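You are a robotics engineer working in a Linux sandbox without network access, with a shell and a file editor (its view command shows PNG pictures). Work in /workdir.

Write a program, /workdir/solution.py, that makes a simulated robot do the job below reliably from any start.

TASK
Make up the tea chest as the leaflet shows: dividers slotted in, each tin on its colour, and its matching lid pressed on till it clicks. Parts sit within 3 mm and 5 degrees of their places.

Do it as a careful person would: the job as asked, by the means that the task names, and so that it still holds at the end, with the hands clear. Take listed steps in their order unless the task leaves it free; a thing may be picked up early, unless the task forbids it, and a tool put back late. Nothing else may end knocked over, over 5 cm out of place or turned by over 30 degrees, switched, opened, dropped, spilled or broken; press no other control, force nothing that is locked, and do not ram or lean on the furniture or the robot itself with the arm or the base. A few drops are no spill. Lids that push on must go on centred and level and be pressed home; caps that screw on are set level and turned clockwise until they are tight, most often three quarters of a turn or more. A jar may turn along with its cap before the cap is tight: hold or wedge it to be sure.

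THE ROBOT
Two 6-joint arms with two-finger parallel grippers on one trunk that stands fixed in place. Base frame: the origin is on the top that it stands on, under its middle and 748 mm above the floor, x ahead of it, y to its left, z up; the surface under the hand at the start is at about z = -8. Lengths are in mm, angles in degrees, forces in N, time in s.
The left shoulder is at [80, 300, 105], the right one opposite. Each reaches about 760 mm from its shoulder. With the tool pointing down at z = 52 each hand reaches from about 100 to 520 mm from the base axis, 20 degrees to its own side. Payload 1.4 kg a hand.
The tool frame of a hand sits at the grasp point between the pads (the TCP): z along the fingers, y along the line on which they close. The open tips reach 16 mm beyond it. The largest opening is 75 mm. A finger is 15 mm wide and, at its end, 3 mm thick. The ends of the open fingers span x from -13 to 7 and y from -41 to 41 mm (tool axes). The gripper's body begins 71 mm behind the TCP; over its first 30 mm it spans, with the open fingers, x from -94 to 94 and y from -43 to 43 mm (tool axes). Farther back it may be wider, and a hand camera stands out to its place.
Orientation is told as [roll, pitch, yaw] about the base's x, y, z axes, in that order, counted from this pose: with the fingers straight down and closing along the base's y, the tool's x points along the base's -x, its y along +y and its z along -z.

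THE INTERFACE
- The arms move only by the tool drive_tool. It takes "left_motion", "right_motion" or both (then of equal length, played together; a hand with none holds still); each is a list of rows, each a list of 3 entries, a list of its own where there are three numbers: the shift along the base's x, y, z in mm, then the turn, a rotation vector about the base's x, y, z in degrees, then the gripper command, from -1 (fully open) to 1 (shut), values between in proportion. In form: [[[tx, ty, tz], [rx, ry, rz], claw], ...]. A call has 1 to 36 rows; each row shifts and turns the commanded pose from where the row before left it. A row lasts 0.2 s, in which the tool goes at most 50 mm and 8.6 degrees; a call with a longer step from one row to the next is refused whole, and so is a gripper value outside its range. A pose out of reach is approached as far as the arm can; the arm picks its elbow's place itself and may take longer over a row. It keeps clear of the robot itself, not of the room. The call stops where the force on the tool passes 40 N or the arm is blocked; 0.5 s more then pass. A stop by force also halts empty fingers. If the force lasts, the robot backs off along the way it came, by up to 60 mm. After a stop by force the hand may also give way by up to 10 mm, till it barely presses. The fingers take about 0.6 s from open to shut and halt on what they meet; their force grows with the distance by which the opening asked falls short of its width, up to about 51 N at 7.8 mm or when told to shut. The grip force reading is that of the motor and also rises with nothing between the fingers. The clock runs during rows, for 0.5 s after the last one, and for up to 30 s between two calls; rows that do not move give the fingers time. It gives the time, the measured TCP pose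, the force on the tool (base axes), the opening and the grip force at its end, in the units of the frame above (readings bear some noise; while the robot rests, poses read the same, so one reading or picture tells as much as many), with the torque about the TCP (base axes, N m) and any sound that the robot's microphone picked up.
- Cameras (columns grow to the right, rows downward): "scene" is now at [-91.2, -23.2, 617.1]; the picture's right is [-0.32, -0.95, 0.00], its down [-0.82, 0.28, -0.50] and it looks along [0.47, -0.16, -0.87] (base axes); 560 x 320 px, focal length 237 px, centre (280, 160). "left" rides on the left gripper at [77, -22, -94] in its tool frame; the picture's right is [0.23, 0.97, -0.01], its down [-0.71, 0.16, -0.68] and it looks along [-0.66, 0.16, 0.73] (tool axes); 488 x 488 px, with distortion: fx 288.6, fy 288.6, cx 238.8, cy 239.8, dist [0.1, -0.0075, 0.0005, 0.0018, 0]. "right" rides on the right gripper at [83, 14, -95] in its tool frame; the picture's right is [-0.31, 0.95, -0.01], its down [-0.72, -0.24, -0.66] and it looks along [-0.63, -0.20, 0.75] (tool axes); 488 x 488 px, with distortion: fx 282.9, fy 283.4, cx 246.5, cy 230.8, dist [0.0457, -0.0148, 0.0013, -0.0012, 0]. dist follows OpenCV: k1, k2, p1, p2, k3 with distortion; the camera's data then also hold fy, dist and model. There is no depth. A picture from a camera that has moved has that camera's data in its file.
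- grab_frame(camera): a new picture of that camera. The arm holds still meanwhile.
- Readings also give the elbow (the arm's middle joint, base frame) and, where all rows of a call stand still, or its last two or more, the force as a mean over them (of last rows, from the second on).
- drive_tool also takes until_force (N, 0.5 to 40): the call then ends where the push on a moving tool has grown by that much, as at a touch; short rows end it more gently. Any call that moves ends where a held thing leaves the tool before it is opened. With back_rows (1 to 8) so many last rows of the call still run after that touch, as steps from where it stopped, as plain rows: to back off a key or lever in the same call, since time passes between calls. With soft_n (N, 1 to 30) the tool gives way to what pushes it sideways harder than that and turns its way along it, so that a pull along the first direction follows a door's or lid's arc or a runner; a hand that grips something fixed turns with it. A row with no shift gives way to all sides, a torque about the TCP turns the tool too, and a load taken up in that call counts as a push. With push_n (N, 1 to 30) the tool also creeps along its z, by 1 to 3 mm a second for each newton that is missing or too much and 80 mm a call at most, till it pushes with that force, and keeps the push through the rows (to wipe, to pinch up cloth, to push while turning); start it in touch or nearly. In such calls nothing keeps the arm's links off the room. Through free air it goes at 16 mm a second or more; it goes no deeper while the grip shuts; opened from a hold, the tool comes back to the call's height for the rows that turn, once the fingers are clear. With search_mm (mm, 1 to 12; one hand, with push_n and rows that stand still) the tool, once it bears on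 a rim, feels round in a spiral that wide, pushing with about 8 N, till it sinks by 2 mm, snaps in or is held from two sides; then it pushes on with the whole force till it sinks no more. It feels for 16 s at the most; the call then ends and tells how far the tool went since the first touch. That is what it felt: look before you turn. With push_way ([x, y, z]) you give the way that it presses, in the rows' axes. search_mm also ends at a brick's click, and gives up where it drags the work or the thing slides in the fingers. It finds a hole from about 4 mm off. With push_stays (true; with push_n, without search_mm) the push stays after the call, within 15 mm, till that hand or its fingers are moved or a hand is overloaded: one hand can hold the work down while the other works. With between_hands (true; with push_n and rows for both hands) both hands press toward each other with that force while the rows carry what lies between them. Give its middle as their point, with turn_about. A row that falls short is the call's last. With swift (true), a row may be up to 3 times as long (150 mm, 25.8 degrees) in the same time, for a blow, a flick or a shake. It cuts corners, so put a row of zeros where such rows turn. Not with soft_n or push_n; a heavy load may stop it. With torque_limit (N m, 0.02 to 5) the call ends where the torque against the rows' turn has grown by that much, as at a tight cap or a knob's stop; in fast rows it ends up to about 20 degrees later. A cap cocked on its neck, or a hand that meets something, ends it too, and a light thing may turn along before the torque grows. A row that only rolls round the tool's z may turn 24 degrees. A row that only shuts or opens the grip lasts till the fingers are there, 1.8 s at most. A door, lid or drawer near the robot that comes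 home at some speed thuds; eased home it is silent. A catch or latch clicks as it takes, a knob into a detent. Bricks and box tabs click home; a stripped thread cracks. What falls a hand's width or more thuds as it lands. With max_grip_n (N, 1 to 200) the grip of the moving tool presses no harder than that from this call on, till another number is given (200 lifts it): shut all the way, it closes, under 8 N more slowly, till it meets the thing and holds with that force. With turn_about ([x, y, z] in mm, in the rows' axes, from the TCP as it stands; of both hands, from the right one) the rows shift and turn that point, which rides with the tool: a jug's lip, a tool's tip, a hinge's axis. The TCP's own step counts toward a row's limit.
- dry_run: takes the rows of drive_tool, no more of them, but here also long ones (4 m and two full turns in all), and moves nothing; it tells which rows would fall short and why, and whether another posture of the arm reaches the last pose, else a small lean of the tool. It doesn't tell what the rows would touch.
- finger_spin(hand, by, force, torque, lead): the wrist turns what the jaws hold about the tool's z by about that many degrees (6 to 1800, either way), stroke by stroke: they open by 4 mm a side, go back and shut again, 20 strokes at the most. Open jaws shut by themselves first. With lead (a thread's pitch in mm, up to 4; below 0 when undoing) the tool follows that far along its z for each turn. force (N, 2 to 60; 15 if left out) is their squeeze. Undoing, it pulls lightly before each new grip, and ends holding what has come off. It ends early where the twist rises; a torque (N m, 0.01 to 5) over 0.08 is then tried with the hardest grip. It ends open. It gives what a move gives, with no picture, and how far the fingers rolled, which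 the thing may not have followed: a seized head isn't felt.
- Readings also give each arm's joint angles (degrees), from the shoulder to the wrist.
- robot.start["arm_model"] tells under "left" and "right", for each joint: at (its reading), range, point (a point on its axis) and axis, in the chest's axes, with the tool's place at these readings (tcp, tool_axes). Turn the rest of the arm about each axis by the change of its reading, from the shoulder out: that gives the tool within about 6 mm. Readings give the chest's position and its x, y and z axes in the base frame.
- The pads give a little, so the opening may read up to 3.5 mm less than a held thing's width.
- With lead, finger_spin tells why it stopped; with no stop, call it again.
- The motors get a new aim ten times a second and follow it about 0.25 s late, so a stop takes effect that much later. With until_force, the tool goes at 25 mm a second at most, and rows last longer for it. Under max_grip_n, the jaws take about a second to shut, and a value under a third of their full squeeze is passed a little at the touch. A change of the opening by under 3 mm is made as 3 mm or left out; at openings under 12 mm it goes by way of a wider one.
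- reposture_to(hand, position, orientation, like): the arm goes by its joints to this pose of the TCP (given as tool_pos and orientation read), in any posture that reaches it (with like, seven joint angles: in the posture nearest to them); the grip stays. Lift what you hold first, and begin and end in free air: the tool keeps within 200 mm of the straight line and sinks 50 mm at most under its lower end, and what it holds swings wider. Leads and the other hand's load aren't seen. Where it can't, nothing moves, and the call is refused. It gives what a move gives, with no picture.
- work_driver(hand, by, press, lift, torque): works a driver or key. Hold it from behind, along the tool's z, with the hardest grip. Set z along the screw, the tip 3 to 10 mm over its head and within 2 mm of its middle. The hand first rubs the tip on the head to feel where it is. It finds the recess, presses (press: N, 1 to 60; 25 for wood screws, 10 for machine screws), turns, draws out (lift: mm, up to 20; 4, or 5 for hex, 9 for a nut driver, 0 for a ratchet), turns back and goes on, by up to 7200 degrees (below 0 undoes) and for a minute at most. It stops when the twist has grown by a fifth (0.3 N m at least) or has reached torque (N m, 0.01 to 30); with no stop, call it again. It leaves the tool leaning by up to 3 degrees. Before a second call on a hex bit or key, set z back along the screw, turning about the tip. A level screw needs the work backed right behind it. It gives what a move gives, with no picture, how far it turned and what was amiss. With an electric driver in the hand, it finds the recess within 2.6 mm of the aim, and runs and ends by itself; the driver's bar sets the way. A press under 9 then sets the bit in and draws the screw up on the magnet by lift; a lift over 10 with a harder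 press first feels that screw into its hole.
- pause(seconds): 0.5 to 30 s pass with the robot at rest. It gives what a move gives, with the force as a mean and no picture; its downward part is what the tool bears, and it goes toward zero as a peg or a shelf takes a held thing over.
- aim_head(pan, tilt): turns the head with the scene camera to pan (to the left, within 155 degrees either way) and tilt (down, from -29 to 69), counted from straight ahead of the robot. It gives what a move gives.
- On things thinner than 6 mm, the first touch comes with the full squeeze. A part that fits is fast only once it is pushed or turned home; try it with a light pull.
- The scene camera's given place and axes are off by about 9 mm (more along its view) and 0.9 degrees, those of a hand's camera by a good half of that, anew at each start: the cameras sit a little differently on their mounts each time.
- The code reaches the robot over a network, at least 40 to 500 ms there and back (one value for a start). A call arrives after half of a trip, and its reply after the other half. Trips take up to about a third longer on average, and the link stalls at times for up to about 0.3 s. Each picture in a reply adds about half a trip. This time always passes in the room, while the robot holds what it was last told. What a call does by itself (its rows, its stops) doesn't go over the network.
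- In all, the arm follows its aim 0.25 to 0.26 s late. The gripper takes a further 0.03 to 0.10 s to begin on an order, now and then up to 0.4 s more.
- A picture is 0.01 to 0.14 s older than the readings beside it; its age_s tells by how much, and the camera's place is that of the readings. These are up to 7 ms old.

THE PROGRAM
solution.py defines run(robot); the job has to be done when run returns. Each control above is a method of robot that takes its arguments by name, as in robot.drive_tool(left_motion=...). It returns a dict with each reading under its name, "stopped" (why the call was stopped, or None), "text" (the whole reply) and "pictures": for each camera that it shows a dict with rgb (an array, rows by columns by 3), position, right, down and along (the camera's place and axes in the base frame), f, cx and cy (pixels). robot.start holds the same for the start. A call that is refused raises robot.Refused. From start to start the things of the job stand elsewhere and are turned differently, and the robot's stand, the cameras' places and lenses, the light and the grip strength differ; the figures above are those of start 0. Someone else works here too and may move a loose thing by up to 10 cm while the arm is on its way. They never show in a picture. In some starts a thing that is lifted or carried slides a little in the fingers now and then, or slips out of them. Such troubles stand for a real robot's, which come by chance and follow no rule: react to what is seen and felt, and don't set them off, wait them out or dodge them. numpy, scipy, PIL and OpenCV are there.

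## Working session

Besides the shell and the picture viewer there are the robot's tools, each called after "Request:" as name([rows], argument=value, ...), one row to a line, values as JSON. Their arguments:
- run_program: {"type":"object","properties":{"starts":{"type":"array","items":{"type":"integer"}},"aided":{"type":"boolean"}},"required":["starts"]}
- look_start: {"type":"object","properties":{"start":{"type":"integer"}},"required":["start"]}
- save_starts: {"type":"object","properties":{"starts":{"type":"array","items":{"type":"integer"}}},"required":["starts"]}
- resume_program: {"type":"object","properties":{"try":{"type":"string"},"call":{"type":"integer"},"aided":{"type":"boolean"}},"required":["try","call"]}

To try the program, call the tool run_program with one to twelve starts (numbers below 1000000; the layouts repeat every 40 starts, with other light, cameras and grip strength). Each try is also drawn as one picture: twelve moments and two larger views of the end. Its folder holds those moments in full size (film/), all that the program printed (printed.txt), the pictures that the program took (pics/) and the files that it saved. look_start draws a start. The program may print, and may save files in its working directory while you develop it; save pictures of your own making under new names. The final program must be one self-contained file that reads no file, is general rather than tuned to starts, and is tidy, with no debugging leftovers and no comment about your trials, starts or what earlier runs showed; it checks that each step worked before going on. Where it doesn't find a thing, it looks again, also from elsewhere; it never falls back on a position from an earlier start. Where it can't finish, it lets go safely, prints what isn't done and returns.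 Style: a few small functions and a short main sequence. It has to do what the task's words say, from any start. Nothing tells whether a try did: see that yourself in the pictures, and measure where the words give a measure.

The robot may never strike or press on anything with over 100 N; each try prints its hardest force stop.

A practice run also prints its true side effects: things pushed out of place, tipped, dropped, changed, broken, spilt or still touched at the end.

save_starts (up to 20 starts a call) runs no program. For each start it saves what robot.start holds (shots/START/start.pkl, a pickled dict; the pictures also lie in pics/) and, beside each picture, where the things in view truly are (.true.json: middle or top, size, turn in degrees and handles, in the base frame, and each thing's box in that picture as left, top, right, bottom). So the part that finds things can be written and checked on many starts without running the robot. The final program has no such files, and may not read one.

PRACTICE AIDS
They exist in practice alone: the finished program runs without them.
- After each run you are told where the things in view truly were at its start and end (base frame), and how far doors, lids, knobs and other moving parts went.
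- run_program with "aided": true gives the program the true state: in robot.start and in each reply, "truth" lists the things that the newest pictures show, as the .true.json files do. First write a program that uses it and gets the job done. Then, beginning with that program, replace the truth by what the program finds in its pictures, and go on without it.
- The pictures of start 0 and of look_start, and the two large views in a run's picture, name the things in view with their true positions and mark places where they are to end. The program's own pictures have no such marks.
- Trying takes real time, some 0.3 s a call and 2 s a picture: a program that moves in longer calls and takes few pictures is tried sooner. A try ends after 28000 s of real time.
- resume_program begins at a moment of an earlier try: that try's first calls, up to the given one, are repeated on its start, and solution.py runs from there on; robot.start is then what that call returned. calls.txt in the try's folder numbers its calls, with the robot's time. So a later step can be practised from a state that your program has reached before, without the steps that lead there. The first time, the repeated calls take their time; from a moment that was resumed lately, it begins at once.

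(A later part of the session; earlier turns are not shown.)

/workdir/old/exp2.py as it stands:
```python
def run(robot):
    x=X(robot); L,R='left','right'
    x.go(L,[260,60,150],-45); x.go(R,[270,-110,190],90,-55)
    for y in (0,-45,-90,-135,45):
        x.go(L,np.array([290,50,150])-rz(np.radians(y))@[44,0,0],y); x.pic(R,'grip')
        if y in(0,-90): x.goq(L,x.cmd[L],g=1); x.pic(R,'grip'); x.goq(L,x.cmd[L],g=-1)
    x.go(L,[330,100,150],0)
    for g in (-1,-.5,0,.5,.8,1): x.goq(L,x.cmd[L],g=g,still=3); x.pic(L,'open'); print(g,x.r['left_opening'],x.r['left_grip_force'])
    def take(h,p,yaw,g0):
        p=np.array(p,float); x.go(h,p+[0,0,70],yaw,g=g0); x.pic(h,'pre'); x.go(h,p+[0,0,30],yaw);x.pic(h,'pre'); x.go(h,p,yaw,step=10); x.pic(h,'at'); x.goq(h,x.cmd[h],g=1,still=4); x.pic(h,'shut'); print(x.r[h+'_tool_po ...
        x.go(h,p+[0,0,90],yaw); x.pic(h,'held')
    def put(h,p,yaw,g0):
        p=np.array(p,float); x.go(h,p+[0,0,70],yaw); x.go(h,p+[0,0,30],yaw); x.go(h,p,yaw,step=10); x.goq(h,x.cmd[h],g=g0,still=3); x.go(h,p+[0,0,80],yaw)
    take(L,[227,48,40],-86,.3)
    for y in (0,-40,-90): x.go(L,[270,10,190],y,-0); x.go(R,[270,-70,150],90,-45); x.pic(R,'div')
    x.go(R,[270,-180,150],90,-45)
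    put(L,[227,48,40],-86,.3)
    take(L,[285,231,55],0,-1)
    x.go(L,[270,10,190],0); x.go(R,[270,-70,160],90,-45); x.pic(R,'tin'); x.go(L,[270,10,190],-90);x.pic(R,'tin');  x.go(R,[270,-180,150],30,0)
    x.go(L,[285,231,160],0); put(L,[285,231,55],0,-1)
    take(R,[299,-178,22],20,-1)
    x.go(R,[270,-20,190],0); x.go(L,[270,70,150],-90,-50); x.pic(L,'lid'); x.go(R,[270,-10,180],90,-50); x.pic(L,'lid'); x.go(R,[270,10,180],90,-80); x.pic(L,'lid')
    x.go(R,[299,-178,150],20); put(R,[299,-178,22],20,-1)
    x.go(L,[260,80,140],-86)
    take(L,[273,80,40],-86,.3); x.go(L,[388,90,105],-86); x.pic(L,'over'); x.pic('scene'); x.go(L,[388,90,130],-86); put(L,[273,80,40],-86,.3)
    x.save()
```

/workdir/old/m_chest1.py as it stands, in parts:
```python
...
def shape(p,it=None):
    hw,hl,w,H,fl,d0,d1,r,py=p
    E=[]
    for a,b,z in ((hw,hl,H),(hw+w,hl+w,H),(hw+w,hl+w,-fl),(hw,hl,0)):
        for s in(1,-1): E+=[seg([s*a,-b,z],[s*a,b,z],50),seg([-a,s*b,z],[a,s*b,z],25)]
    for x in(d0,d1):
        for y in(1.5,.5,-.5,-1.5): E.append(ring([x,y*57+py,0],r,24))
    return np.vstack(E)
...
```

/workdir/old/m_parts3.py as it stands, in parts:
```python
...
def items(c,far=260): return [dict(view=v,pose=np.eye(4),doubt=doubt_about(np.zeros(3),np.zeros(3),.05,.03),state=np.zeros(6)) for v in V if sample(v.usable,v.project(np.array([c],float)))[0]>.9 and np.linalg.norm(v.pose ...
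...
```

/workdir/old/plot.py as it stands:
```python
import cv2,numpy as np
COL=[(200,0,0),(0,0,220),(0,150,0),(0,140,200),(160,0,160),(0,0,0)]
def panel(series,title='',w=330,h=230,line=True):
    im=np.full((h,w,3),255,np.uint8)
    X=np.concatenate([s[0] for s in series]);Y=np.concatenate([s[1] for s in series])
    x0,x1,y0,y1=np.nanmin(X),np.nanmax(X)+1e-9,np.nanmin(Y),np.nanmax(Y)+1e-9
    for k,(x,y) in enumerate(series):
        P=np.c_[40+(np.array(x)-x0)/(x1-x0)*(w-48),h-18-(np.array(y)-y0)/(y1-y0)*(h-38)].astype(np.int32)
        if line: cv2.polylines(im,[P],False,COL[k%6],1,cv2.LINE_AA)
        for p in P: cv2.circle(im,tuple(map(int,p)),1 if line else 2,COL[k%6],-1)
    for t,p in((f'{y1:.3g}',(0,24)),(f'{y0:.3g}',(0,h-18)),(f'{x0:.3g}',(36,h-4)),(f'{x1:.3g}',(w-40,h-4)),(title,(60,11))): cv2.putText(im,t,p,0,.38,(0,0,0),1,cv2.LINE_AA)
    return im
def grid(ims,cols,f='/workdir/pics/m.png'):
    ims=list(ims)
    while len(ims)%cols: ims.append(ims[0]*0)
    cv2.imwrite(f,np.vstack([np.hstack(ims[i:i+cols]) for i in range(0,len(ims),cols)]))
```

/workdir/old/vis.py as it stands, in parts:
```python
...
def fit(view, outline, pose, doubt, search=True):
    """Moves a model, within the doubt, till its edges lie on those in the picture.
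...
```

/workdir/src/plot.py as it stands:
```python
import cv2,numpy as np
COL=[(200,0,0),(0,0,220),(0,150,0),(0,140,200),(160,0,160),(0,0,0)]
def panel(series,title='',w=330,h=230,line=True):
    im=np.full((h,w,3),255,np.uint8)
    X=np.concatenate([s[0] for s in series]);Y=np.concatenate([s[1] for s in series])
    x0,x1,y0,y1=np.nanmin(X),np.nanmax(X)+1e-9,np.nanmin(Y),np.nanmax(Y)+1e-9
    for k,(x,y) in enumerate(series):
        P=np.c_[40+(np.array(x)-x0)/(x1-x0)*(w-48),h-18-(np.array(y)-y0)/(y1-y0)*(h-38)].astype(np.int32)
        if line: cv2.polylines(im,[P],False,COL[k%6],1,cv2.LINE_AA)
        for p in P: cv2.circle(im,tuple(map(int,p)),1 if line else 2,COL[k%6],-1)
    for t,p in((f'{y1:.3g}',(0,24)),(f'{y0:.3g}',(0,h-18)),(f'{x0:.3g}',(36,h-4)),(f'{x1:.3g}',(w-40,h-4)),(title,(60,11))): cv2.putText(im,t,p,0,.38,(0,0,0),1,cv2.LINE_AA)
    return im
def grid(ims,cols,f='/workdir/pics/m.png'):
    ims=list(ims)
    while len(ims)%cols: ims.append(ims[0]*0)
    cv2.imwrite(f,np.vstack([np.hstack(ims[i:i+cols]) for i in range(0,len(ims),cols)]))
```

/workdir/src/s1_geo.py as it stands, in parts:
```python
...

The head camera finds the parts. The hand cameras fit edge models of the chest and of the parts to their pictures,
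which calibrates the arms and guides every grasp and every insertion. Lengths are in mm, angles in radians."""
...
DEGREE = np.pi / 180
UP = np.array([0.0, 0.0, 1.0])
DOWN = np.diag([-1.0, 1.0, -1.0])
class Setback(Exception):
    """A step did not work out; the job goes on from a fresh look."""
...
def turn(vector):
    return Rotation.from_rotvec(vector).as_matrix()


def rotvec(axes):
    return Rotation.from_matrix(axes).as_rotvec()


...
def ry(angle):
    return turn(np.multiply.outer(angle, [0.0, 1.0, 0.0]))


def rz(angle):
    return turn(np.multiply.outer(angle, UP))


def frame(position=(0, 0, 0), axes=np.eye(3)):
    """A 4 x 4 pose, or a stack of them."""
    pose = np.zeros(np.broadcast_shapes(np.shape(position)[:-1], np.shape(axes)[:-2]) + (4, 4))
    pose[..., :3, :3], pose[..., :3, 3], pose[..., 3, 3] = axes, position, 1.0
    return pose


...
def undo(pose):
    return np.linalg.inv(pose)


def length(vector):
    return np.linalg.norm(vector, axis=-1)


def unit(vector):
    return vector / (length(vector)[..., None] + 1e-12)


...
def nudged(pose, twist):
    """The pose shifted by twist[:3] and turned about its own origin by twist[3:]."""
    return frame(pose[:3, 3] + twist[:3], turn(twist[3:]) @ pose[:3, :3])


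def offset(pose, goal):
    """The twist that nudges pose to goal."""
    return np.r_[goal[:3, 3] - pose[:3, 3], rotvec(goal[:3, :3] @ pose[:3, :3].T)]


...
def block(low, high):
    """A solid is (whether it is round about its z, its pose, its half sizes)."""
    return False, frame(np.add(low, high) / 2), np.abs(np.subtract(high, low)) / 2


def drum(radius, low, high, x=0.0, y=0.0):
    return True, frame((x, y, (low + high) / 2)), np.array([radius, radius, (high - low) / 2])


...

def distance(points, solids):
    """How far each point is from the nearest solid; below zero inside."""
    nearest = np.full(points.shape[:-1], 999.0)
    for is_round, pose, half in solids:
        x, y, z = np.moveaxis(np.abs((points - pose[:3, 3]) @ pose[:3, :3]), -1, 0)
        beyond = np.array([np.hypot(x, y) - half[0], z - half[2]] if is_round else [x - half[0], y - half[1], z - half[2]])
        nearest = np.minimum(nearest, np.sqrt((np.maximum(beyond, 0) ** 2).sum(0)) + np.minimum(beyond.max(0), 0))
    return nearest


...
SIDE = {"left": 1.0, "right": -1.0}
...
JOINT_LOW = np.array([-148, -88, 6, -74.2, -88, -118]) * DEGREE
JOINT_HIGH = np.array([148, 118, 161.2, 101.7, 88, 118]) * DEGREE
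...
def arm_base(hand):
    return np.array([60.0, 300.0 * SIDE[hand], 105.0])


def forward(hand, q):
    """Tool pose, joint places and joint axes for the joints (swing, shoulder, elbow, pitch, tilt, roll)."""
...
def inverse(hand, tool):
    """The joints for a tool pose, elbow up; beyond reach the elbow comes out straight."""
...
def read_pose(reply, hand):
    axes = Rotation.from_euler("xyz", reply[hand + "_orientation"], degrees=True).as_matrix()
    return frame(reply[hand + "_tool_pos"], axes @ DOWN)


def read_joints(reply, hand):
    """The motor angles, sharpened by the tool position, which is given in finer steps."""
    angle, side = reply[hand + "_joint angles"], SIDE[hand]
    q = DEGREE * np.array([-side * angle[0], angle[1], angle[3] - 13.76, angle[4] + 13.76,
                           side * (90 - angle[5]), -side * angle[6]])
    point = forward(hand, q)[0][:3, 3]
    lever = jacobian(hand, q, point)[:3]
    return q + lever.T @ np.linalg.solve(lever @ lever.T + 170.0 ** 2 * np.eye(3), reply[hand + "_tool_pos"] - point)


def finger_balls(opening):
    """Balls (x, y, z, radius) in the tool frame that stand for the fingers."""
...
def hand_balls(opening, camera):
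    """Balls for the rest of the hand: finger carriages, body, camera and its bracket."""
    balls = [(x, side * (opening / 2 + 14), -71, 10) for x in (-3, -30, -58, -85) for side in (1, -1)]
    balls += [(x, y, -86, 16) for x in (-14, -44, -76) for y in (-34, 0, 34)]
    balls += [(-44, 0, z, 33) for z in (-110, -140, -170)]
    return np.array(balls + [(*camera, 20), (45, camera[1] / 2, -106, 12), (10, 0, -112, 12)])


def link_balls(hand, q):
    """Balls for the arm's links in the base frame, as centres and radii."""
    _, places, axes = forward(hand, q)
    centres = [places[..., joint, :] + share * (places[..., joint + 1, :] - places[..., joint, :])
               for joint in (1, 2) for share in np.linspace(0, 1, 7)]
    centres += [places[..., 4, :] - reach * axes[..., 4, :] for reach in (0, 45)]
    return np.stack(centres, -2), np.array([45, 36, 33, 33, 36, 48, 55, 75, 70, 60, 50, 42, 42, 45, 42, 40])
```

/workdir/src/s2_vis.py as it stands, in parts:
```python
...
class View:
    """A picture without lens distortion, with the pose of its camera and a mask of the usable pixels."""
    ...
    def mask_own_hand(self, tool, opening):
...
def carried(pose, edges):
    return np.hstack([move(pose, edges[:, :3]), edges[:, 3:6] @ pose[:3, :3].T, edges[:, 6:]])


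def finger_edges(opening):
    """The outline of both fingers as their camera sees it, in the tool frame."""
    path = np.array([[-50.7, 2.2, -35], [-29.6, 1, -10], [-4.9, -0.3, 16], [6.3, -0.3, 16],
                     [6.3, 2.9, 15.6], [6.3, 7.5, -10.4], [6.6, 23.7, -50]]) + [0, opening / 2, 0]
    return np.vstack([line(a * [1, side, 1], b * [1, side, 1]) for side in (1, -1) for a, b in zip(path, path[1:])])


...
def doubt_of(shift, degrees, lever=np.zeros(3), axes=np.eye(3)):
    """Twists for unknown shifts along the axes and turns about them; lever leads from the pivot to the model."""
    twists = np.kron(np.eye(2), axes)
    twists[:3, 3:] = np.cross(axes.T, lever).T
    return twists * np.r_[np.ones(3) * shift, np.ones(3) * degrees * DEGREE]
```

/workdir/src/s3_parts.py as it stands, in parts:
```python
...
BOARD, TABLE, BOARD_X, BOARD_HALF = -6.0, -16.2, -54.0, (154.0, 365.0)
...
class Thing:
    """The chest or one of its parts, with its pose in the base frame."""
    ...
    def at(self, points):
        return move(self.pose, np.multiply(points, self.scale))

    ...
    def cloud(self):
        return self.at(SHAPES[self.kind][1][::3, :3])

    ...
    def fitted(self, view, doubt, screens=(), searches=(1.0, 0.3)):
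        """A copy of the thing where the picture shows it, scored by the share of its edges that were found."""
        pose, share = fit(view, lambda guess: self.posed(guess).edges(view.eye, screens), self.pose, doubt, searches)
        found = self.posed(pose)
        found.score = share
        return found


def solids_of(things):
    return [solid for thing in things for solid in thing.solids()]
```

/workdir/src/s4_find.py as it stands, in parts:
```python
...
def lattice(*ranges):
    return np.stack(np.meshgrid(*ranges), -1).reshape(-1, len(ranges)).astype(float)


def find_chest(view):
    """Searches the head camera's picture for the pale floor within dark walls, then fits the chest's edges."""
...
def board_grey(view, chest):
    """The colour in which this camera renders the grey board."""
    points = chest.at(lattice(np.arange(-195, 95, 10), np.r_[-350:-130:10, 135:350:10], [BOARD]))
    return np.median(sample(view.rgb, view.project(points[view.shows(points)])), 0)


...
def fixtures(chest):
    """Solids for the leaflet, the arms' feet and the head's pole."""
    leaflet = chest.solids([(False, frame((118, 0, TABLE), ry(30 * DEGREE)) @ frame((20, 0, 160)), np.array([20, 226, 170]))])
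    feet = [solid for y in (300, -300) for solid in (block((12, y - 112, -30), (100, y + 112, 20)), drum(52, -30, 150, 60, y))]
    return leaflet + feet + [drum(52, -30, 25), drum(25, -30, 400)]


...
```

```bash
cd /workdir/src; python - <<'E'
s=open('s1_geo.py').read()
s=s.replace('''    nearest = np.full(points.shape[:-1], 999.0)
    for is_round, pose, half in solids:
''','''    nearest = np.full(points.shape[:-1], far, float)
    low, high = points.reshape(-1, 3).min(0, initial=1e9) - far, points.reshape(-1, 3).max(0, initial=-1e9) + far
    for is_round, pose, half in solids:
        extent = np.abs(pose[:3, :3]) @ half
        if (pose[:3, 3] + extent < low).any() or (pose[:3, 3] - extent > high).any():
            continue
''').replace('''def distance(points, solids):
    """How far each point is from the nearest solid; below zero inside."""''','''def distance(points, solids, far=100.0):
    """How far each point is from the nearest solid, up to far; below zero inside."""''')
open('s1_geo.py','w').write(s)
s=open('s4_find.py').read()
s=s.replace("[drum(52, -30, 25), drum(25, -30, 400)]","[drum(52, -30, 25), drum(32, -30, 600, -8)]")
open('s4_find.py','w').write(s)
E
cat > s5_arm.py <<'E'
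from s4_find import *  #DEV


# ---------------------------------------------------------------- driving an arm

FRICTION = np.array([0.55, 1.55, 1.1, 1.0, 1.0, 0.9]) * DEGREE
BACKLASH = np.array([0.18, 0.07, 0.03, 0.09, 0.13, 0.05]) * DEGREE


class Arm:
    """One arm. Its joints are given as they truly stand; bias and shift tell how the motors' readings differ.

    Friction holds a joint till its aim leads it by some angle. The leads, one for each way, are learnt as it moves."""

    def __init__(self, robot, hand):
        self.robot, self.hand = robot, hand
        self.bias, self.shift = np.zeros(6), np.zeros(3)
        self.mount = undo(read_pose(robot.start, hand)) @ View(robot.start["pictures"][hand]).pose
        self.grey = np.full(3, 0.5)
        self.leads = np.array([-FRICTION, FRICTION])
        self.claw, self.held = -1.0, None
        self.aim = self.link = read_joints(robot.start, hand)
        self.read(robot.start)

    def read(self, reply):
        self.reply, self.opening = reply, reply[self.hand + "_opening"]
        self.motors = read_joints(reply, self.hand)
        self.link = np.clip(self.link, self.motors - BACKLASH, self.motors + BACKLASH)

    @property
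    def q(self):
        return self.link + self.bias

    @property
    def tool(self):
        return self.tool_at(self.q)

    def tool_at(self, q):
        return frame(self.shift) @ forward(self.hand, q)[0]

    def joints_for(self, tool):
        return inverse(self.hand, frame(-self.shift) @ tool)

    def wake(self):
        """Makes the commanded pose known, since rows only tell its changes."""
        self.read(self.robot.pause(seconds=0.5))
        self.aim, reply = self.motors, self.reply
        self.read(self.robot.reposture_to(hand=self.hand, position=reply[self.hand + "_tool_pos"],
                                          orientation=reply[self.hand + "_orientation"], like=reply[self.hand + "_joint angles"]))

    def send(self, aims, **options):
        """Commands the motors to the aims, one row each unless the step is too long for that."""
        aims = np.clip(aims, JOINT_LOW + DEGREE, JOINT_HIGH - DEGREE)
        poses, rows = forward(self.hand, np.vstack([self.aim, aims]))[0], []
        for step in map(offset, poses, poses[1:]):
            count = int(max(length(step[:3]) / 48, length(step[3:]) / (8.3 * DEGREE))) + 1
            rows += [[(step[:3] / count).tolist(), (step[3:] / count / DEGREE).tolist(), self.claw]] * count
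        self.aim = aims[-1]
        for first in range(0, len(rows), 36):
            self.read(self.robot.drive_tool(**{self.hand + "_motion": rows[first:first + 36]}, **options))
            if self.reply["stopped"] or "out of reach" in self.reply["text"]:
                reason = self.reply["stopped"] or "a pose was out of reach"
                self.wake()
                raise Setback(reason)

    def follow(self, path):
        """Moves along the joint path, each joint led by its friction, and leaves the joints slack at its end."""
        path = np.vstack([self.q, path])
        ways = np.sign(np.diff(path, axis=0)) * (np.ptp(path, axis=0) > 0.04 * DEGREE)
        motors = np.where(ways == 0, self.motors - self.link, ways * BACKLASH) + path[1:] - self.bias
        aims = motors + self.leads.mean(0) + ways * np.ptp(self.leads, axis=0) / 2
        self.send([*aims, aims[-1], aims[-1], motors[-1] + self.leads.mean(0)])
        learnt = self.leads + 0.8 * (motors[-1] - self.motors) * [ways[-1] < 0, ways[-1] > 0]
        self.leads = np.clip(learnt, [-2 * FRICTION, -0.2 * FRICTION], [0.2 * FRICTION, 2 * FRICTION])

    def glide(self, *waypoints, step=22.0):
        """Moves through the joint waypoints with a soft start and end; step is the mean length of a row."""
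        knots = np.vstack([self.q, *waypoints])
        marks = np.r_[0, np.cumsum(length(np.diff(knots, axis=0) * [400, 400, 300, 240, 240, 160]) + 1e-6)]
        shares = np.linspace(0, np.pi, int(marks[-1] / step + np.sqrt(marks[-1]) / 3) + 2)[1:]
        self.follow(np.array([np.interp((1 - np.cos(shares)) / 2 * marks[-1], marks, joint) for joint in knots.T]).T)

    def settle(self, tool, within=1.0):
        for _ in range(6):
            if length(offset(self.tool, tool) * [1, 1, 1, 100, 100, 100]) < within:
                return
            self.glide(self.joints_for(tool), step=8.0)

    def set_jaws(self, opening):
        self.claw = float(np.clip(1 - 2 * opening / 76, -1, 1))
        self.send([self.aim] * 3)

    def look(self):
        view = View(self.robot.grab_frame(camera=self.hand)["pictures"][self.hand])
        view.pose, view.grey = self.tool @ self.mount, self.grey
        return view

    def measure_mount(self, view):
        """Where the camera sits on the hand, by the open fingers in its picture, and how well they matched."""
        tool = view.pose @ undo(self.mount)
        doubt = doubt_of(6, 0.3, tool[:3, 3] - view.eye)
        found, share = fit(view, lambda pose: carried(pose, finger_edges(self.opening)), tool, doubt, (1.3, 0.5, 0.2))
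        return undo(found) @ view.pose, share
E
cat > s6_room.py <<'E'
from s5_arm import *  #DEV


# ---------------------------------------------------------------- the workplace

def joint_margin(q):
    return np.minimum(q - JOINT_LOW, JOINT_HIGH - q).min(-1)


def ball_gap(tools, balls, solids, far):
    """The least gap between the solids and balls that ride on the tool, for each of its poses."""
    centres = balls[:, :3] @ np.swapaxes(tools[..., :3, :3], -1, -2) + tools[..., None, :3, 3]
    return np.minimum((distance(centres, solids, far + balls[:, 3].max()) - balls[:, 3]).min(-1), far)


def body_gap(arm, q, opening, solids, far=30.0):
    """The least gap between the solids and the arm short of its fingers."""
    centres, radii = link_balls(arm.hand, q)
    links = (distance(centres[..., 4:, :], solids, far + radii.max()) - radii[4:]).min(-1)
    return np.minimum(links, ball_gap(arm.tool_at(q), hand_balls(opening, arm.mount[:3, 3]), solids, far))


def arm_gap(arm, q, solids, far=30.0):
    """The least gap between the solids and the whole arm with what it holds."""
    balls = finger_balls(arm.opening)
    if arm.held:
        balls = np.vstack([balls, np.pad(arm.held.cloud()[::2], ((0, 0), (0, 1)))])
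    return np.minimum(ball_gap(arm.tool_at(q), balls, solids, far), body_gap(arm, q, arm.opening, solids, far))


class Bench:
    """The two arms and what is known of the things before them."""

    def __init__(self, robot):
        self.arms = [Arm(robot, hand) for hand in SIDE]
        self.robot, self.busy = robot, None
        self.loose, self.fitted = [], []
        view = View(robot.start["pictures"]["scene"])
        self.chest = find_chest(view)
        ray = self.chest.pose[:3, 3] - view.eye
        Thing.scale = (8.0 - view.eye[2]) / ray[2]
        self.chest.pose = frame(view.eye + Thing.scale * ray, rz(rotvec(self.chest.pose[:3, :3])[2]))

    def ground(self):
        return self.chest.solids([block((-900, -900, -99), (900, 900, TABLE)),
                                  block((BOARD_X - BOARD_HALF[0], -BOARD_HALF[1], -99), (BOARD_X + BOARD_HALF[0], BOARD_HALF[1], BOARD))])

    def skyline(self):
        """Solids that hold everything that may stand on the table."""
        return fixtures(self.chest) + self.chest.solids([block((-900, -900, -99), (900, 900, 62))])

    def travel(self, arm, goal):
        """Takes the arm to the goal joints through free air."""
        start, solids = arm.q, self.skyline()
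        def hoisted(q, rise, pull):
            tool = arm.tool_at(q)
            inward = unit((arm_base(arm.hand) - tool[:3, 3]) * [1, 1, 0])
            lifted = frame(max(self.chest.pose[2, 3] + rise - tool[2, 3], 0) * UP + pull * inward) @ tool
            return np.clip(arm.joints_for(lifted), JOINT_LOW + 4 * DEGREE, JOINT_HIGH - 4 * DEGREE)
        routes = [(hoisted(start, rise, pull), hoisted(goal, rise, pull)) for pull in (0, 50, 110) for rise in (100, 125, 150, 190)]
        gaps = []
        for route in routes:
            gaps.append(arm_gap(arm, np.linspace(*route, 16), solids).min())
            if gaps[-1] > 18:
                break
        arm.glide(*routes[int(np.argmax(gaps))], goal)

    def park(self, arm):
        swing = rz(SIDE[arm.hand] * 75 * DEGREE)
        self.travel(arm, arm.joints_for(frame(arm_base(arm.hand) + swing @ [190, 0, 45], swing @ DOWN)))

    def use(self, arm):
        """Gives this arm the room over the table."""
        if arm is not self.busy:
            other = self.arms[1 - self.arms.index(arm)]
            if other is not self.busy:
                other.wake()
            self.park(other)
            arm.wake()
            self.busy = arm

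    def outlooks(self, arm):
        """Joints with which the hand is safely over the table, and the poses that its camera then has."""
        low, high = np.array([-110, -35, 20, 130, -45, -105]) * DEGREE, np.array([110, 60, 140, 195, 45, 105]) * DEGREE
        q = np.random.default_rng(1).uniform(low, high, (40000, 6))
        q[:, 3] -= q[:, 1] + q[:, 2]
        x, y, z = self.chest.local(arm.tool_at(q)[:, :3, 3]).T
        q = q[(joint_margin(q) > 6 * DEGREE) & (np.abs(x + 100) < 280) & (np.abs(y) < 520) & (z > 110) & (z < 210)]
        q = q[arm_gap(arm, q, self.skyline(), 45.0) > 35]
        return q, arm.tool_at(q) @ arm.mount

    def sight_chest(self, view, doubt=(7, 2)):
        return self.chest.fitted(view, doubt_of(*doubt, self.chest.pose[:3, 3] - view.eye), solids_of(self.loose + self.fitted))

    def calibrate(self):
        """Looks at the chest in several postures of each arm and works out the arms' errors and the kit's size."""
        sightings = {arm: [] for arm in self.arms}
        for arm in self.arms:
            self.use(arm)
            mounts, greys = [], []
            for q in self.chest_outlooks(arm):
                self.travel(arm, q)
                view = arm.look()
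                mounts.append(arm.measure_mount(view))
                view.mask_own_hand(arm.tool, arm.opening)
                chest = self.sight_chest(view, (9, 2))
                if chest.score > 0.5:
                    sightings[arm].append((arm.link, undo(view.pose) @ chest.pose, Thing.scale))
                    greys.append(board_grey(view, chest))
            best = max(share for _, share in mounts)
            arm.mount = nudged(arm.mount, np.median([offset(arm.mount, mount) for mount, share in mounts if share > best - 0.1], 0))
            arm.grey = np.median(greys, 0)
        self.adjust(sightings)

    def chest_outlooks(self, arm, count=7):
        q, cameras = self.outlooks(arm)
        local = (self.chest.at(lattice([-70, 70], [-130, 130], [10])) - cameras[:, None, :3, 3]) @ cameras[:, :3, :3]
        way = cameras[:, :3, 3] - self.chest.middle
        q = q[(np.abs(local[..., :2]) < 0.75 * local[..., 2:]).all((1, 2)) & (length(way) < 400) & (unit(way)[:, 2] > 0.55)]
        chosen = [q[length(q - q.mean(0)).argmax()]]
        while len(chosen) < count:
            chosen.append(q[length((q[:, None] - chosen) * [2, 1.5, 1, 1, 1, 0.7]).min(1).argmax()])
        return sorted(chosen, key=lambda joints: joints[5])

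    def adjust(self, sightings):
        """The least-squares fit of the chest's pose, the kit's scale and the arms' errors to the sightings."""
        spread = np.r_[20, 20, 20, 3 * DEGREE, 0.03, np.tile(np.r_[np.array([0.5, 1, 1, 2.5, 1.5, 2, 0.5, 0.5, 0.5]) * DEGREE, 2, 2, 2], 2)]
        chest, scale, mounts = self.chest.pose, Thing.scale, [arm.mount for arm in self.arms]

        def misfit(state):
            values, errors = state * spread, [state]
            self.chest.pose, Thing.scale = nudged(chest, np.r_[values[:3], 0, 0, values[3]]), scale + values[4]
            for arm, mount, own in zip(self.arms, mounts, values[5:].reshape(2, -1)):
                arm.bias, arm.mount, arm.shift = own[:6], frame(axes=turn(own[6:9])) @ mount, own[9:]
                for link, seen, assumed in sightings[arm]:
                    seen = frame(seen[:3, 3] * Thing.scale / assumed, seen[:3, :3])
                    errors.append(offset(self.chest.pose, arm.tool_at(link + arm.bias) @ arm.mount @ seen) / np.repeat([0.7, 0.2 * DEGREE], 3))
            return np.concatenate(errors)
        return misfit(least_squares(misfit, np.zeros(len(spread)), loss="soft_l1", f_scale=2.0).x)
E
cat > dbg.py <<'E'
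from s6_room import *  #DEV
import pickle,time,traceback
np.set_printoptions(precision=2,suppress=True,linewidth=220)
LOG=[];NP=[0];CLK=[0]
_f=None
def say(*a):
    global _f
    if _f is None: _f=open('dbg.txt','w')
    print(f'[{CLK[0]:.0f}s p{NP[0]}]',*a,file=_f,flush=True)
class Spy:
    def __init__(s,r): s._r=r;s.start=r.start;s.Refused=r.Refused;s.n=0
    def __getattr__(s,k):
        def f(**kw):
            r=getattr(s._r,k)(**kw);s.n+=1
            if k=='grab_frame':
                NP[0]+=1
                if 'truth' in r: LOG.append(('truth',r['truth']))
            else:
                CLK[0]=r.get('clock',CLK[0])
                n=[x for x in r['text'].split('\n') if x and not x.startswith(('left_','right_','chest','head','clock','left joints','right joints','stops so'))]
                if n: say('call',s.n,k,n)
            return r
        return f
def wrap(cls,name):
    def deco(g):
        f=getattr(cls,name) if cls else globals()[name]
        h=lambda *a,**k:g(f,*a,**k)
        setattr(cls,name,h) if cls else globals().__setitem__(name,h)
        return g
    return deco
@wrap(Arm,'send')
def _send(f,s,aims,**k):
    m=s.motors
    try: return f(s,aims,**k)
    finally: LOG.append(('send',s.hand,m,np.array(aims),s.motors,s.opening,s.reply[s.hand+'_contact_force']))
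@wrap(Arm,'look')
def _look(f,s):
    v=f(s);LOG.append(('look',NP[0],s.hand,dict(pose=v.pose,q=s.q,motors=s.motors,tool=s.tool,opening=s.opening,grey=s.grey,scale=Thing.scale,mount=s.mount,chest=BENCH[0].chest.pose)));return v
BENCH=[None]
@wrap(Bench,'adjust')
def _adj(f,s,si):
    r=f(s,si);say('calib scale',round(Thing.scale,4),s.chest.pose[:3,3],[len(x) for x in si.values()],'rms',np.sqrt((r[29:].reshape(-1,6)**2).mean(0))*[.7,.7,.7,.2,.2,.2])
    for a in s.arms: say(a.hand,a.bias/DEGREE,a.shift,a.mount[:3,3])
    LOG.append(('sightings',{a.hand:x for a,x in si.items()}))
@wrap(Arm,'measure_mount')
def _mm(f,s,v):
    m,sh=f(s,v);say('mount',m[:3,3],round(sh,2));return m,sh
@wrap(Bench,'__init__')
def _in(f,s,r): BENCH[0]=s;f(s,r)
_run=run
def run(robot):
    t=time.time();c=time.process_time();r=Spy(robot)
    try: _run(r)
    except Exception: print(traceback.format_exc()[-1500:])
    finally:
        pickle.dump(LOG,open('log.pkl','wb'));print(f'calls {r.n} pics {NP[0]} real {time.time()-t:.0f} cpu {time.process_time()-c:.0f} clock {CLK[0]}')
E
cat > x1.py <<'E'
def run(robot):
    b=Bench(robot);b.calibrate()
    rng=np.random.default_rng(0)
    for arm in b.arms[::-1]:
        b.use(arm)
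        p=b.chest.at([-60,0,110]);d=p-arm_base(arm.hand);T=frame(p,rz(np.arctan2(d[1],d[0]))@ry(-25*DEGREE)@DOWN)
        b.travel(arm,arm.joints_for(T));say('q',arm.q/DEGREE);LOG.append(('mark',))
        for k in range(14):
            G=nudged(T,rng.normal(size=6)*[1,1,1,.005,.005,.005]*(6 if k%4==0 else 1.2))
            for i in range(4):
                arm.glide(arm.joints_for(G),step=8.);e=offset(arm.tool,G);say(k,i,e[:3],(arm.joints_for(G)-arm.q)/DEGREE,arm.leads.ravel()/DEGREE)
                if i in(0,3): arm.look()
E
cat > ../build.sh <<'E'
#!/bin/bash
# usage: build.sh files...   (in src)
cd /workdir/src; cat "$@" | grep -v '#DEV$' > ../solution.py; python -m py_compile ../solution.py && wc -l ../solution.py
E
chmod +x ../build.sh; ../build.sh s[1-6]_*.py x1.py dbg.py
cat > fake.py <<'E'
from dev import *
from s6_room import *
import time
class R: pass
for s in (6,0,9):
    r=R();r.start=pickle.load(open(f'../shots/{s}/start.pkl','rb'));Thing.scale=1;t=time.time();b=Bench(r)
    for a in b.arms: print(s,Thing.scale,len(b.outlooks(a)[0]),(np.array(b.chest_outlooks(a))/DEGREE).round()[:3].tolist(),time.time()-t)
E
python fake.py
```

```text
1004 ../solution.py
6 1.0046622437451862 2164 [[-54.0, -14.0, 111.0, 39.0, -15.0, -104.0], [-58.0, 42.0, 33.0, 87.0, 3.0, -103.0], [-13.0, 34.0, 43.0, 91.0, 42.0, -90.0]] 2.0146589279174805
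6 1.0046622437451862 1726 [[48.0, -14.0, 100.0, 55.0, 9.0, -96.0], [69.0, 28.0, 60.0, 87.0, 34.0, -44.0], [18.0, 23.0, 63.0, 86.0, -33.0, 0.0]] 2.1631293296813965
0 1.0144969829502233 1303 [[-66.0, 27.0, 52.0, 64.0, -12.0, -102.0], [-56.0, 5.0, 95.0, 37.0, 19.0, -100.0], [-58.0, 46.0, 22.0, 95.0, 16.0, -78.0]] 1.7542672157287598
0 1.0144969829502233 2556 [[12.0, 36.0, 45.0, 95.0, 11.0, -95.0], [40.0, -35.0, 104.0, 93.0, 26.0, -77.0], [-6.0, -24.0, 99.0, 75.0, -26.0, -42.0]] 1.9389290809631348
9 1.073756784246232 1701 [[-22.0, 2.0, 87.0, 66.0, 45.0, -105.0], [-58.0, 46.0, 22.0, 95.0, 16.0, -78.0], [-56.0, 14.0, 73.0, 56.0, 11.0, -72.0]] 1.7630870342254639
9 1.073756784246232 2614 [[29.0, -25.0, 116.0, 47.0, 32.0, -101.0], [12.0, 36.0, 45.0, 95.0, 11.0, -95.0], [6.0, -6.0, 83.0, 90.0, -3.0, -25.0]] 1.9255774021148682
```

Request:
run_program(starts=[6,9])

```text
start 6: the program ran to its end; ended at 354 s after 218 calls; force stops 0; side effects: none; picture: runs/009_start6/film.png
truly, at the start (base frame, mm): long divider middle [275.0, 52.0, 23.0], turned 94.0 degrees; short divider middle [216.0, 186.0, 23.0], turned 94.0 degrees; short divider middle [227.0, 48.0, 23.0], turned 94.0 degrees; short divider middle [254.0, -88.0, 23.0], turned 94.0 degrees; black tea tin middle [458.0, 386.0, 32.0], turned -83.0 degrees; yellow tea tin middle [293.0, 323.0, 32.0], turned 173.0 degrees; blue tea tin middle [285.0, 231.0, 32.0], turned 153.0 degrees; orange tea tin middle [444.0, 264.0, 32.0], turned 41.0 degrees; green tea tin middle [329.0, 452.0, 22.0], turned 15.0 degrees; white tea tin middle [354.0, 298.0, 32.0], turned -12.0 degrees; black tin lid middle [331.0, -377.0, -1.0], turned -175.0 degrees; yellow tin lid middle [466.0, -286.0, 10.0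], turned 42.0 degrees; blue tin lid middle [339.0, -263.0, 10.0], turned -141.0 degrees; red tin lid middle [299.0, -178.0, 10.0], turned 158.0 degrees; orange tin lid middle [482.0, -372.0, -1.0], turned -123.0 degrees; green tin lid middle [192.0, -80.0, 10.0], turned -163.0 degrees
truly, at the end (base frame, mm): long divider middle [275.0, 52.0, 23.0], turned 94.0 degrees; short divider middle [216.0, 186.0, 23.0], turned 94.0 degrees; short divider middle [227.0, 48.0, 23.0], turned 94.0 degrees; short divider middle [254.0, -88.0, 23.0], turned 94.0 degrees; black tea tin middle [458.0, 386.0, 32.0], turned -83.0 degrees; yellow tea tin middle [293.0, 323.0, 32.0], turned 173.0 degrees; blue tea tin middle [285.0, 231.0, 32.0], turned 153.0 degrees; orange tea tin middle [444.0, 264.0, 32.0], turned 41.0 degrees; green tea tin middle [329.0, 452.0, 22.0], turned 15.0 degrees; white tea tin middle [354.0, 298.0, 32.0], turned -12.0 degrees; black tin lid middle [331.0, -377.0, -1.0], turned -175.0 degrees; yellow tin lid middle [466.0, -286.0, 10.0], turned 42.0 degrees; blue tin lid middle [339.0, -263.0, 10.0], turned -141.0 degrees; red tin lid middle [299.0, -178.0, 10.0], turned 158.0 degrees; orange tin lid middle [482.0, -372.0, -1.0], turned -123.0 degrees; green tin lid middle [192.0, -80.0, 10.0], turned -163.0 degrees
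calls 218 pics 70 real 233 cpu 5 clock 353.8

start 9: the program ran to its end; ended at 422 s after 217 calls; force stops 0; side effects: wj long is still touched; picture: runs/009_start9/film.png
truly, at the start (base frame, mm): long divider middle [331.0, -161.0, 29.0], turned 104.0 degrees; short divider middle [248.0, -32.0, 29.0], turned 75.0 degrees; short divider middle [282.0, -173.0, 29.0], turned 104.0 degrees; short divider middle [316.0, -313.0, 29.0], turned -46.0 degrees; black tea tin middle [277.0, 194.0, 39.0], turned 95.0 degrees; yellow tea tin middle [335.0, 291.0, 19.0], turned 6.0 degrees; blue tea tin middle [303.0, 17.0, 39.0], turned 110.0 degrees; red tea tin middle [127.0, 119.0, 19.0], turned 106.0 degrees; orange tea tin middle [440.0, 33.0, 39.0], turned 107.0 degrees; green tea tin middle [235.0, 250.0, 19.0], turned 14.0 degrees; white tea tin middle [472.0, 137.0, 39.0], turned 113.0 degrees; purple tea tin middle [313.0, 91.0, 39.0], turned 71.0 degrees; black tin lid middle [394.0, -357.0, 15.0], turned -89.0 degrees; yellow tin lid middle [564.0, -337.0, 15.0], turned -135.0 degrees; blue tin lid middle [372.0, -635.0, 4.0], turned 163.0 degrees; red tin lid middle [488.0, -397.0, 15.0], turned -65.0 degrees
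truly, at the end (base frame, mm): long divider middle [330.0, -161.0, 29.0], turned 104.0 degrees; short divider middle [248.0, -32.0, 29.0], turned 75.0 degrees; short divider middle [282.0, -173.0, 29.0], turned 104.0 degrees; short divider middle [316.0, -313.0, 29.0], turned -46.0 degrees; yellow tea tin middle [335.0, 291.0, 19.0], turned 6.0 degrees; blue tea tin middle [303.0, 17.0, 39.0], turned 110.0 degrees; red tea tin middle [127.0, 119.0, 19.0], turned 106.0 degrees; orange tea tin middle [440.0, 33.0, 39.0], turned 107.0 degrees; purple tea tin middle [313.0, 91.0, 39.0], turned 71.0 degrees; black tin lid middle [394.0, -357.0, 15.0], turned -89.0 degrees; yellow tin lid middle [564.0, -337.0, 15.0], turned -135.0 degrees; blue tin lid middle [372.0, -635.0, 4.0], turned 163.0 degrees; red tin lid middle [488.0, -397.0, 15.0], turned -65.0 degrees; orange tin lid middle [520.0, -577.0, 4.0], turned -8.0 degrees; green tin lid middle [327.0, -395.0, 15.0], turned 170.0 degrees; white tin lid middle [586.0, -456.0, 15.0], turned 139.0 degrees
calls 217 pics 70 real 293 cpu 6 clock 422.0
```

```bash
cd /workdir; head -58 runs/009_start6/dbg.txt | cut -c1-200; echo; head -22 runs/009_start9/dbg.txt | cut -c1-200; grep call runs/009*/dbg.txt | head
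```

```text
[24s p1] mount [ 75.32 -22.65 -87.15] 0.82
[33s p2] mount [ 75.37 -22.44 -86.99] 0.81
[39s p3] mount [ 75.33 -22.6  -87.02] 0.84
[49s p4] mount [ 75.29 -22.65 -87.12] 0.82
[56s p5] mount [ 75.33 -22.46 -86.99] 0.82
[62s p6] mount [ 75.43 -22.27 -87.03] 0.85
[69s p7] mount [ 75.32 -22.31 -87.12] 0.85
[96s p8] mount [ 70.51  18.66 -81.12] 0.81
[103s p9] mount [ 70.69  18.15 -81.08] 0.8
[110s p10] mount [ 70.63  18.28 -81.03] 0.85
[116s p11] mount [ 70.59  18.44 -80.98] 0.8
[122s p12] mount [ 70.36  19.   -81.11] 0.79
[128s p13] mount [ 70.67  18.25 -81.07] 0.75
[138s p14] mount [ 70.48  18.73 -81.02] 0.81
[138s p14] calib scale 1.0038 [385.81  59.42   9.66] [7, 7] rms [4.48 1.19 2.75 0.3  0.42 0.31]
[138s p14] left [ 0.2   0.25 -0.65  2.03  0.27  2.44] [ 0.15 -0.83 -2.32] [ 75.67 -23.17 -86.54]
[138s p14] right [-0.04  0.25  0.55  1.52  1.35 -0.77] [0.01 0.88 2.29] [ 71.13  18.1  -80.68]
[145s p14] q [53.15 24.74 63.97 66.67 -0.22  0.18]
[147s p14] 0 0 [-1.1   0.83  1.89] [ 0.03 -0.24 -0.02  0.01 -0.41 -0.03] [-0.68 -1.95 -1.06 -1.   -1.17 -0.74  0.61  1.43  0.8   0.76  0.87  0.59]
[148s p15] 0 1 [-0.05  0.23 -2.02] [ 0.03  0.29 -0.02  0.01  0.01 -0.02] [-0.68 -1.72 -1.06 -1.   -1.16 -0.74  0.61  1.43  0.8   0.76  0.87  0.59]
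[150s p15] 0 2 [-0.07  0.21 -1.46] [ 0.03  0.21 -0.02  0.01  0.01 -0.02] [-0.68 -1.72 -1.06 -1.   -1.16 -0.74  0.61  1.6   0.8   0.76  0.87  0.59]
[151s p15] 0 3 [-0.15  0.1   2.13] [ 0.03 -0.27 -0.02  0.01  0.01 -0.02] [-0.68 -1.72 -1.06 -1.   -1.16 -0.74  0.61  1.38  0.8   0.76  0.87  0.59]
[153s p16] 1 0 [0.11 0.11 1.4 ] [-0.07 -0.01 -0.3   0.25 -0.22 -0.15] [-0.68 -1.72 -1.3  -1.   -1.16 -0.74  0.56  1.38  0.8   0.96  0.69  0.47]
[154s p17] 1 1 [-1.03  0.98  1.4 ] [ 0.17 -0.01 -0.3   0.25  0.02  0.15] [-0.55 -1.72 -1.55 -1.   -1.15 -0.62  0.56  1.38  0.8   1.16  0.69  0.47]
[156s p17] 1 2 [ 0.11 -0.43 -1.95] [-0.04 -0.01  0.43 -0.34  0.02  0.05] [-0.55 -1.72 -1.21 -1.   -1.15 -0.62  0.52  1.38  0.8   0.89  0.69  0.5 ]
[157s p17] 1 3 [1.06 0.84 0.95] [-0.04 -0.01 -0.13 -0.19  0.02  0.04] [-0.6  -1.72 -1.21 -1.16 -1.15 -0.62  0.52  1.38  0.69  0.89  0.69  0.54]
[159s p18] 2 0 [-0.1  -1.38  0.46] [-0.07 -0.26  0.26  0.02  0.08  0.  ] [-0.6  -1.92 -1.21 -1.14 -1.15 -0.62  0.47  1.38  0.9   0.89  0.81  0.54]
[161s p19] 2 1 [-0.82 -0.77  0.43] [-0.03 -0.24  0.24  0.02 -0.14  0.  ] [-0.62 -2.11 -1.21 -1.14 -1.15 -0.62  0.47  1.38  1.09  0.89  0.7   0.54]
[162s p19] 2 2 [ 1.03  0.62 -0.61] [-0.03  0.29 -0.29  0.02  0.08  0.  ] [-0.62 -1.88 -1.21 -1.14 -1.09 -0.62  0.47  1.38  0.86  0.89  0.7   0.54]
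[163s p19] 2 3 [-0.07 -0.29  0.92] [-0.03 -0.16  0.04  0.02 -0.04  0.  ] [-0.62 -1.88 -1.18 -1.14 -1.09 -0.62  0.47  1.25  0.86  0.89  0.67  0.54]
[165s p20] 3 0 [-0.25 -1.12 -2.16] [-0.01  0.01  0.4  -0.13  0.14 -0.01] [-0.63 -1.88 -0.86 -1.24 -0.97 -0.63  0.47  1.25  0.86  0.89  0.67  0.54]
[167s p21] 3 1 [-0.24 -1.02 -0.22] [-0.01  0.01 -0.03  0.26  0.12 -0.01] [-0.63 -1.88 -0.86 -1.03 -0.97 -0.63  0.47  1.25  0.84  0.89  0.77  0.54]
[168s p21] 3 2 [-0.95 -0.44 -0.17] [-0.01  0.01 -0.04  0.26 -0.19 -0.01] [-0.63 -1.88 -0.86 -1.03 -0.97 -0.63  0.47  1.25  0.84  1.24  0.61  0.54]
[169s p21] 3 3 [-0.36  0.2   0.07] [-0.01  0.01 -0.04  0.05 -0.16 -0.01] [-0.63 -1.88 -0.86 -1.03 -1.1  -0.63  0.47  1.25  0.84  1.28  0.61  0.54]
[172s p22] 4 0 [2.05 1.48 2.54] [ 0.02  0.14 -0.68  0.08  0.35  0.11] [-0.63 -1.88 -1.4  -1.03 -1.1  -0.54  0.49  1.37  0.84  1.34  0.89  0.54]
[173s p23] 4 1 [0.36 0.5  0.41] [ 0.01  0.08 -0.19  0.04  0.05  0.11] [-0.63 -1.88 -1.55 -1.03 -1.1  -0.54  0.49  1.43  0.84  1.37  0.93  0.71]
[175s p23] 4 2 [0.35 0.5  0.41] [ 0.01  0.08 -0.19  0.04  0.05  0.11] [-0.63 -1.88 -1.71 -1.03 -1.1  -0.54  0.49  1.49  0.84  1.41  0.97  0.8 ]
[176s p23] 4 3 [ 0.44  0.37 -1.02] [-0.04  0.08  0.13 -0.25 -0.13 -0.29] [-0.63 -1.88 -1.61 -1.03 -1.1  -0.54  0.49  1.57  0.84  1.2   0.87  0.57]
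[178s p24] 5 0 [ 0.6 -0.   0.2] [-0.07  0.15 -0.28  0.19 -0.    0.05] [-0.7  -1.76 -1.61 -0.88 -1.11 -0.54  0.49  1.57  0.61  1.2   0.87  0.61]
[180s p25] 5 1 [-0.62 -1.15  0.16] [-0.02 -0.4   0.55 -0.24  0.01 -0.06] [-0.71 -1.76 -1.17 -0.88 -1.11 -0.54  0.49  1.25  0.61  1.01  0.87  0.56]
[181s p25] 5 2 [1.07 0.82 0.28] [-0.    0.24 -0.39  0.08  0.1  -0.06] [-0.71 -1.56 -1.17 -0.82 -1.11 -0.67  0.49  1.25  0.3   1.01  0.87  0.56]
[183s p25] 5 3 [ 0.13  0.24 -0.78] [-0.    0.08  0.06 -0.12 -0.04 -0.06] [-0.71 -1.56 -1.12 -0.82 -1.11 -0.79  0.49  1.32  0.3   0.91  0.84  0.56]
[184s p26] 6 0 [-0.97 -0.49  0.36] [ 0.06 -0.25  0.28 -0.05 -0.03 -0.08] [-0.71 -1.76 -1.12 -0.86 -1.11 -0.86  0.49  1.32  0.52  0.91  0.84  0.56]
[186s p27] 6 1 [0.11 0.27 0.19] [-0.01  0.   -0.03 -0.04 -0.03  0.11] [-0.71 -1.76 -1.12 -0.89 -1.11 -0.77  0.48  1.32  0.5   0.91  0.84  0.56]
[187s p27] 6 2 [0.14 0.3  0.25] [-0.01  0.   -0.04 -0.04 -0.03  0.11] [-0.71 -1.76 -1.12 -0.89 -1.11 -0.77  0.48  1.32  0.5   0.91  0.84  0.65]
[189s p27] 6 3 [-0.97 -1.17 -2.31] [-0.01  0.    0.42 -0.04 -0.03  0.11] [-0.71 -1.76 -0.78 -0.89 -1.11 -0.77  0.48  1.32  0.5   0.91  0.84  0.82]
[191s p28] 7 0 [0.82 1.42 1.53] [ 0.01  0.1  -0.43  0.02 -0.03  0.03] [-0.7  -1.76 -1.12 -0.89 -1.13 -0.75  0.48  1.4   0.5   0.93  0.84  0.82]
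[192s p29] 7 1 [ 0.07  0.41 -0.1 ] [ 0.01  0.09 -0.11  0.02 -0.02  0.03] [-0.7  -1.76 -1.21 -0.89 -1.13 -0.75  0.48  1.47  0.5   0.93  0.84  0.82]
[194s p29] 7 2 [ 0.07  0.4  -0.11] [ 0.01  0.09 -0.11  0.02 -0.02  0.03] [-0.7  -1.76 -1.3  -0.89 -1.13 -0.75  0.48  1.56  0.5   0.93  0.84  0.82]
[195s p29] 7 3 [ 0.07  0.4  -0.11] [ 0.01  0.09 -0.11  0.02 -0.02  0.03] [-0.7  -1.76 -1.39 -0.89 -1.13 -0.75  0.48  1.64  0.5   0.93  0.84  0.82]
[198s p30] 8 0 [-0.35 -0.21  2.18] [-0.08 -0.06 -0.4   0.45 -0.3  -0.08] [-0.7  -1.76 -1.71 -0.89 -1.13 -0.81  0.41  1.59  0.5   1.29  0.6   0.82]
[200s p31] 8 1 [ 0.03 -0.38 -0.08] [-0.07 -0.06  0.11 -0.03 -0.09  0.02] [-0.75 -1.85 -1.62 -0.89 -1.2  -0.79  0.41  1.59  0.5   1.26  0.6   0.82]
[201s p31] 8 2 [0.26 1.06 0.72] [ 0.1   0.07 -0.22 -0.03  0.12  0.02] [-0.67 -1.79 -1.62 -0.89 -1.1  -0.79  0.41  1.59  0.32  1.26  0.6   0.82]
[202s p31] 8 3 [0.26 1.06 0.72] [ 0.1   0.07 -0.22 -0.03  0.12  0.02] [-0.67 -1.79 -1.84 -0.89 -1.1  -0.79  0.49  1.7   0.32  1.26  0.84  0.82]
[206s p32] 9 0 [-0.03 -1.16 -1.42] [-0.01 -0.07  0.39 -0.15  0.2  -0.05] [-0.67 -1.85 -1.84 -1.01 -0.94 -0.79  0.49  1.7   0.63  1.26  0.84  0.78]
[207s p33] 9 1 [-0.05  0.32  0.68] [-0.01 -0.07 -0.01 -0.05 -0.05  0.16] [-0.67 -1.92 -1.84 -1.04 -0.94 -0.67  0.49  1.7   0.62  1.26  0.79  0.78]
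[209s p33] 9 2 [ 0.09 -0.29 -0.36] [-0.04  0.05 -0.01  0.06 -0.05 -0.14] [-0.67 -1.88 -1.84 -0.99 -1.04 -0.67  0.49  1.7   0.62  1.26  0.79  0.67]
[210s p33] 9 3 [0.71 0.29 5.11] [-0.04 -0.65 -0.02 -0.17 -0.   -0.14] [-0.67 -1.88 -1.84 -0.99 -1.04 -0.79  0.49  1.18  0.62  1.13  0.79  0.67]

[21s p1] mount [ 83.07 -23.02 -95.98] 0.75
[30s p2] mount [ 83.01 -23.23 -96.14] 0.83
[36s p3] mount [ 83.   -23.19 -96.06] 0.85
[42s p4] mount [ 82.91 -23.07 -96.  ] 0.89
[48s p5] mount [ 83.08 -23.03 -95.95] 0.86
[55s p6] mount [ 83.   -22.97 -95.99] 0.81
[60s p7] mount [ 83.13 -22.92 -96.19] 0.81
[88s p8] mount [ 75.5   18.27 -92.18] 0.84
[98s p9] mount [ 75.45  18.47 -92.1 ] 0.84
[104s p10] mount [ 75.45  18.36 -92.14] 0.87
[111s p11] mount [ 75.45  18.44 -92.16] 0.9
[117s p12] mount [ 75.42  18.64 -92.06] 0.84
[123s p13] mount [ 75.54  18.53 -91.99] 0.8
[132s p14] mount [ 75.44  18.33 -92.16] 0.86
[132s p14] calib scale 1.0571 [ 449.79 -136.12   10.93] [7, 7] rms [1.37 1.18 0.75 0.39 0.88 0.2 ]
[132s p14] left [ 0.14  1.04 -0.92  0.01  0.55  1.6 ] [-0.99  1.73  0.01] [ 83.23 -23.89 -95.63]
[132s p14] right [-1.15 -0.26  1.02  0.33 -1.1   0.97] [ 1.21 -1.55 -0.04] [ 75.5   19.36 -91.91]
[139s p14] q [24.96  6.18 85.39 63.76  0.48  0.52]
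[141s p14] 0 0 [ 0.39 -1.06  1.5 ] [-0.13 -0.25  0.   -0.01  0.08 -0.09] [-0.93 -1.41 -0.76 -0.68 -1.12 -1.08  0.46  0.97  0.81  0.34  0.69  0.99]
[142s p15] 0 1 [ 0.28 -0.23 -1.68] [-0.02  0.28  0.   -0.01  0.04 -0.09] [-0.94 -1.19 -0.76 -0.68 -1.12 -1.15  0.46  0.97  0.81  0.34  0.72  0.99]
[144s p15] 0 2 [-0.51  1.17 -0.05] [ 0.04  0.01  0.   -0.01 -0.34  0.01] [-0.94 -1.19 -0.76 -0.68 -1.12 -1.14  0.46  0.98  0.81  0.34  0.44  0.99]
[145s p15] 0 3 [0.03 0.11 0.02] [ 0.04  0.01 -0.01 -0.01  0.07  0.01] [-0.94 -1.19 -0.76 -0.68 -1.07 -1.14  0.52  0.98  0.81  0.34  0.44  0.99]
```

```bash
cd /workdir/src; cat > t.py <<'E'
from dev import *
ims=[]
for s in (6,9):
  L=pickle.load(open(f'../runs/009_start{s}/log.pkl','rb'))
  for h in SIDE:
    S=[l for l in L if l[0]=='send' and l[1]==h and np.abs(l[4]-l[2]).max()<3*DEGREE]
    A=np.array([l[3][-2]-l[2] for l in S])/DEGREE;D=np.array([l[4]-l[2] for l in S])/DEGREE
    for j in range(6):
        last=0;same=[]
        for a,d in zip(A[:,j],D[:,j]):
            same.append(np.sign(a)==last)
            if abs(d)>.04: last=np.sign(d)
        same=np.array(same);k=np.abs(D[:,j])<1.3
        ims.append(panel([(A[same&k,j],D[same&k,j]),(A[~same&k,j],D[~same&k,j])],f'{s} {h} j{j}',310,230,False))
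grid(ims,6)
E
python t.py; grep "q \[" ../runs/009*/dbg.txt
```

```text
../runs/009_start6/dbg.txt:[145s p14] q [53.15 24.74 63.97 66.67 -0.22  0.18]
../runs/009_start6/dbg.txt:[262s p42] q [-42.42   5.69  86.47  62.52  -0.5   -0.21]
../runs/009_start9/dbg.txt:[139s p14] q [24.96  6.18 85.39 63.76  0.48  0.52]
../runs/009_start9/dbg.txt:[253s p42] q [-54.    61.78   5.66  92.57  -0.31  -0.55]
```

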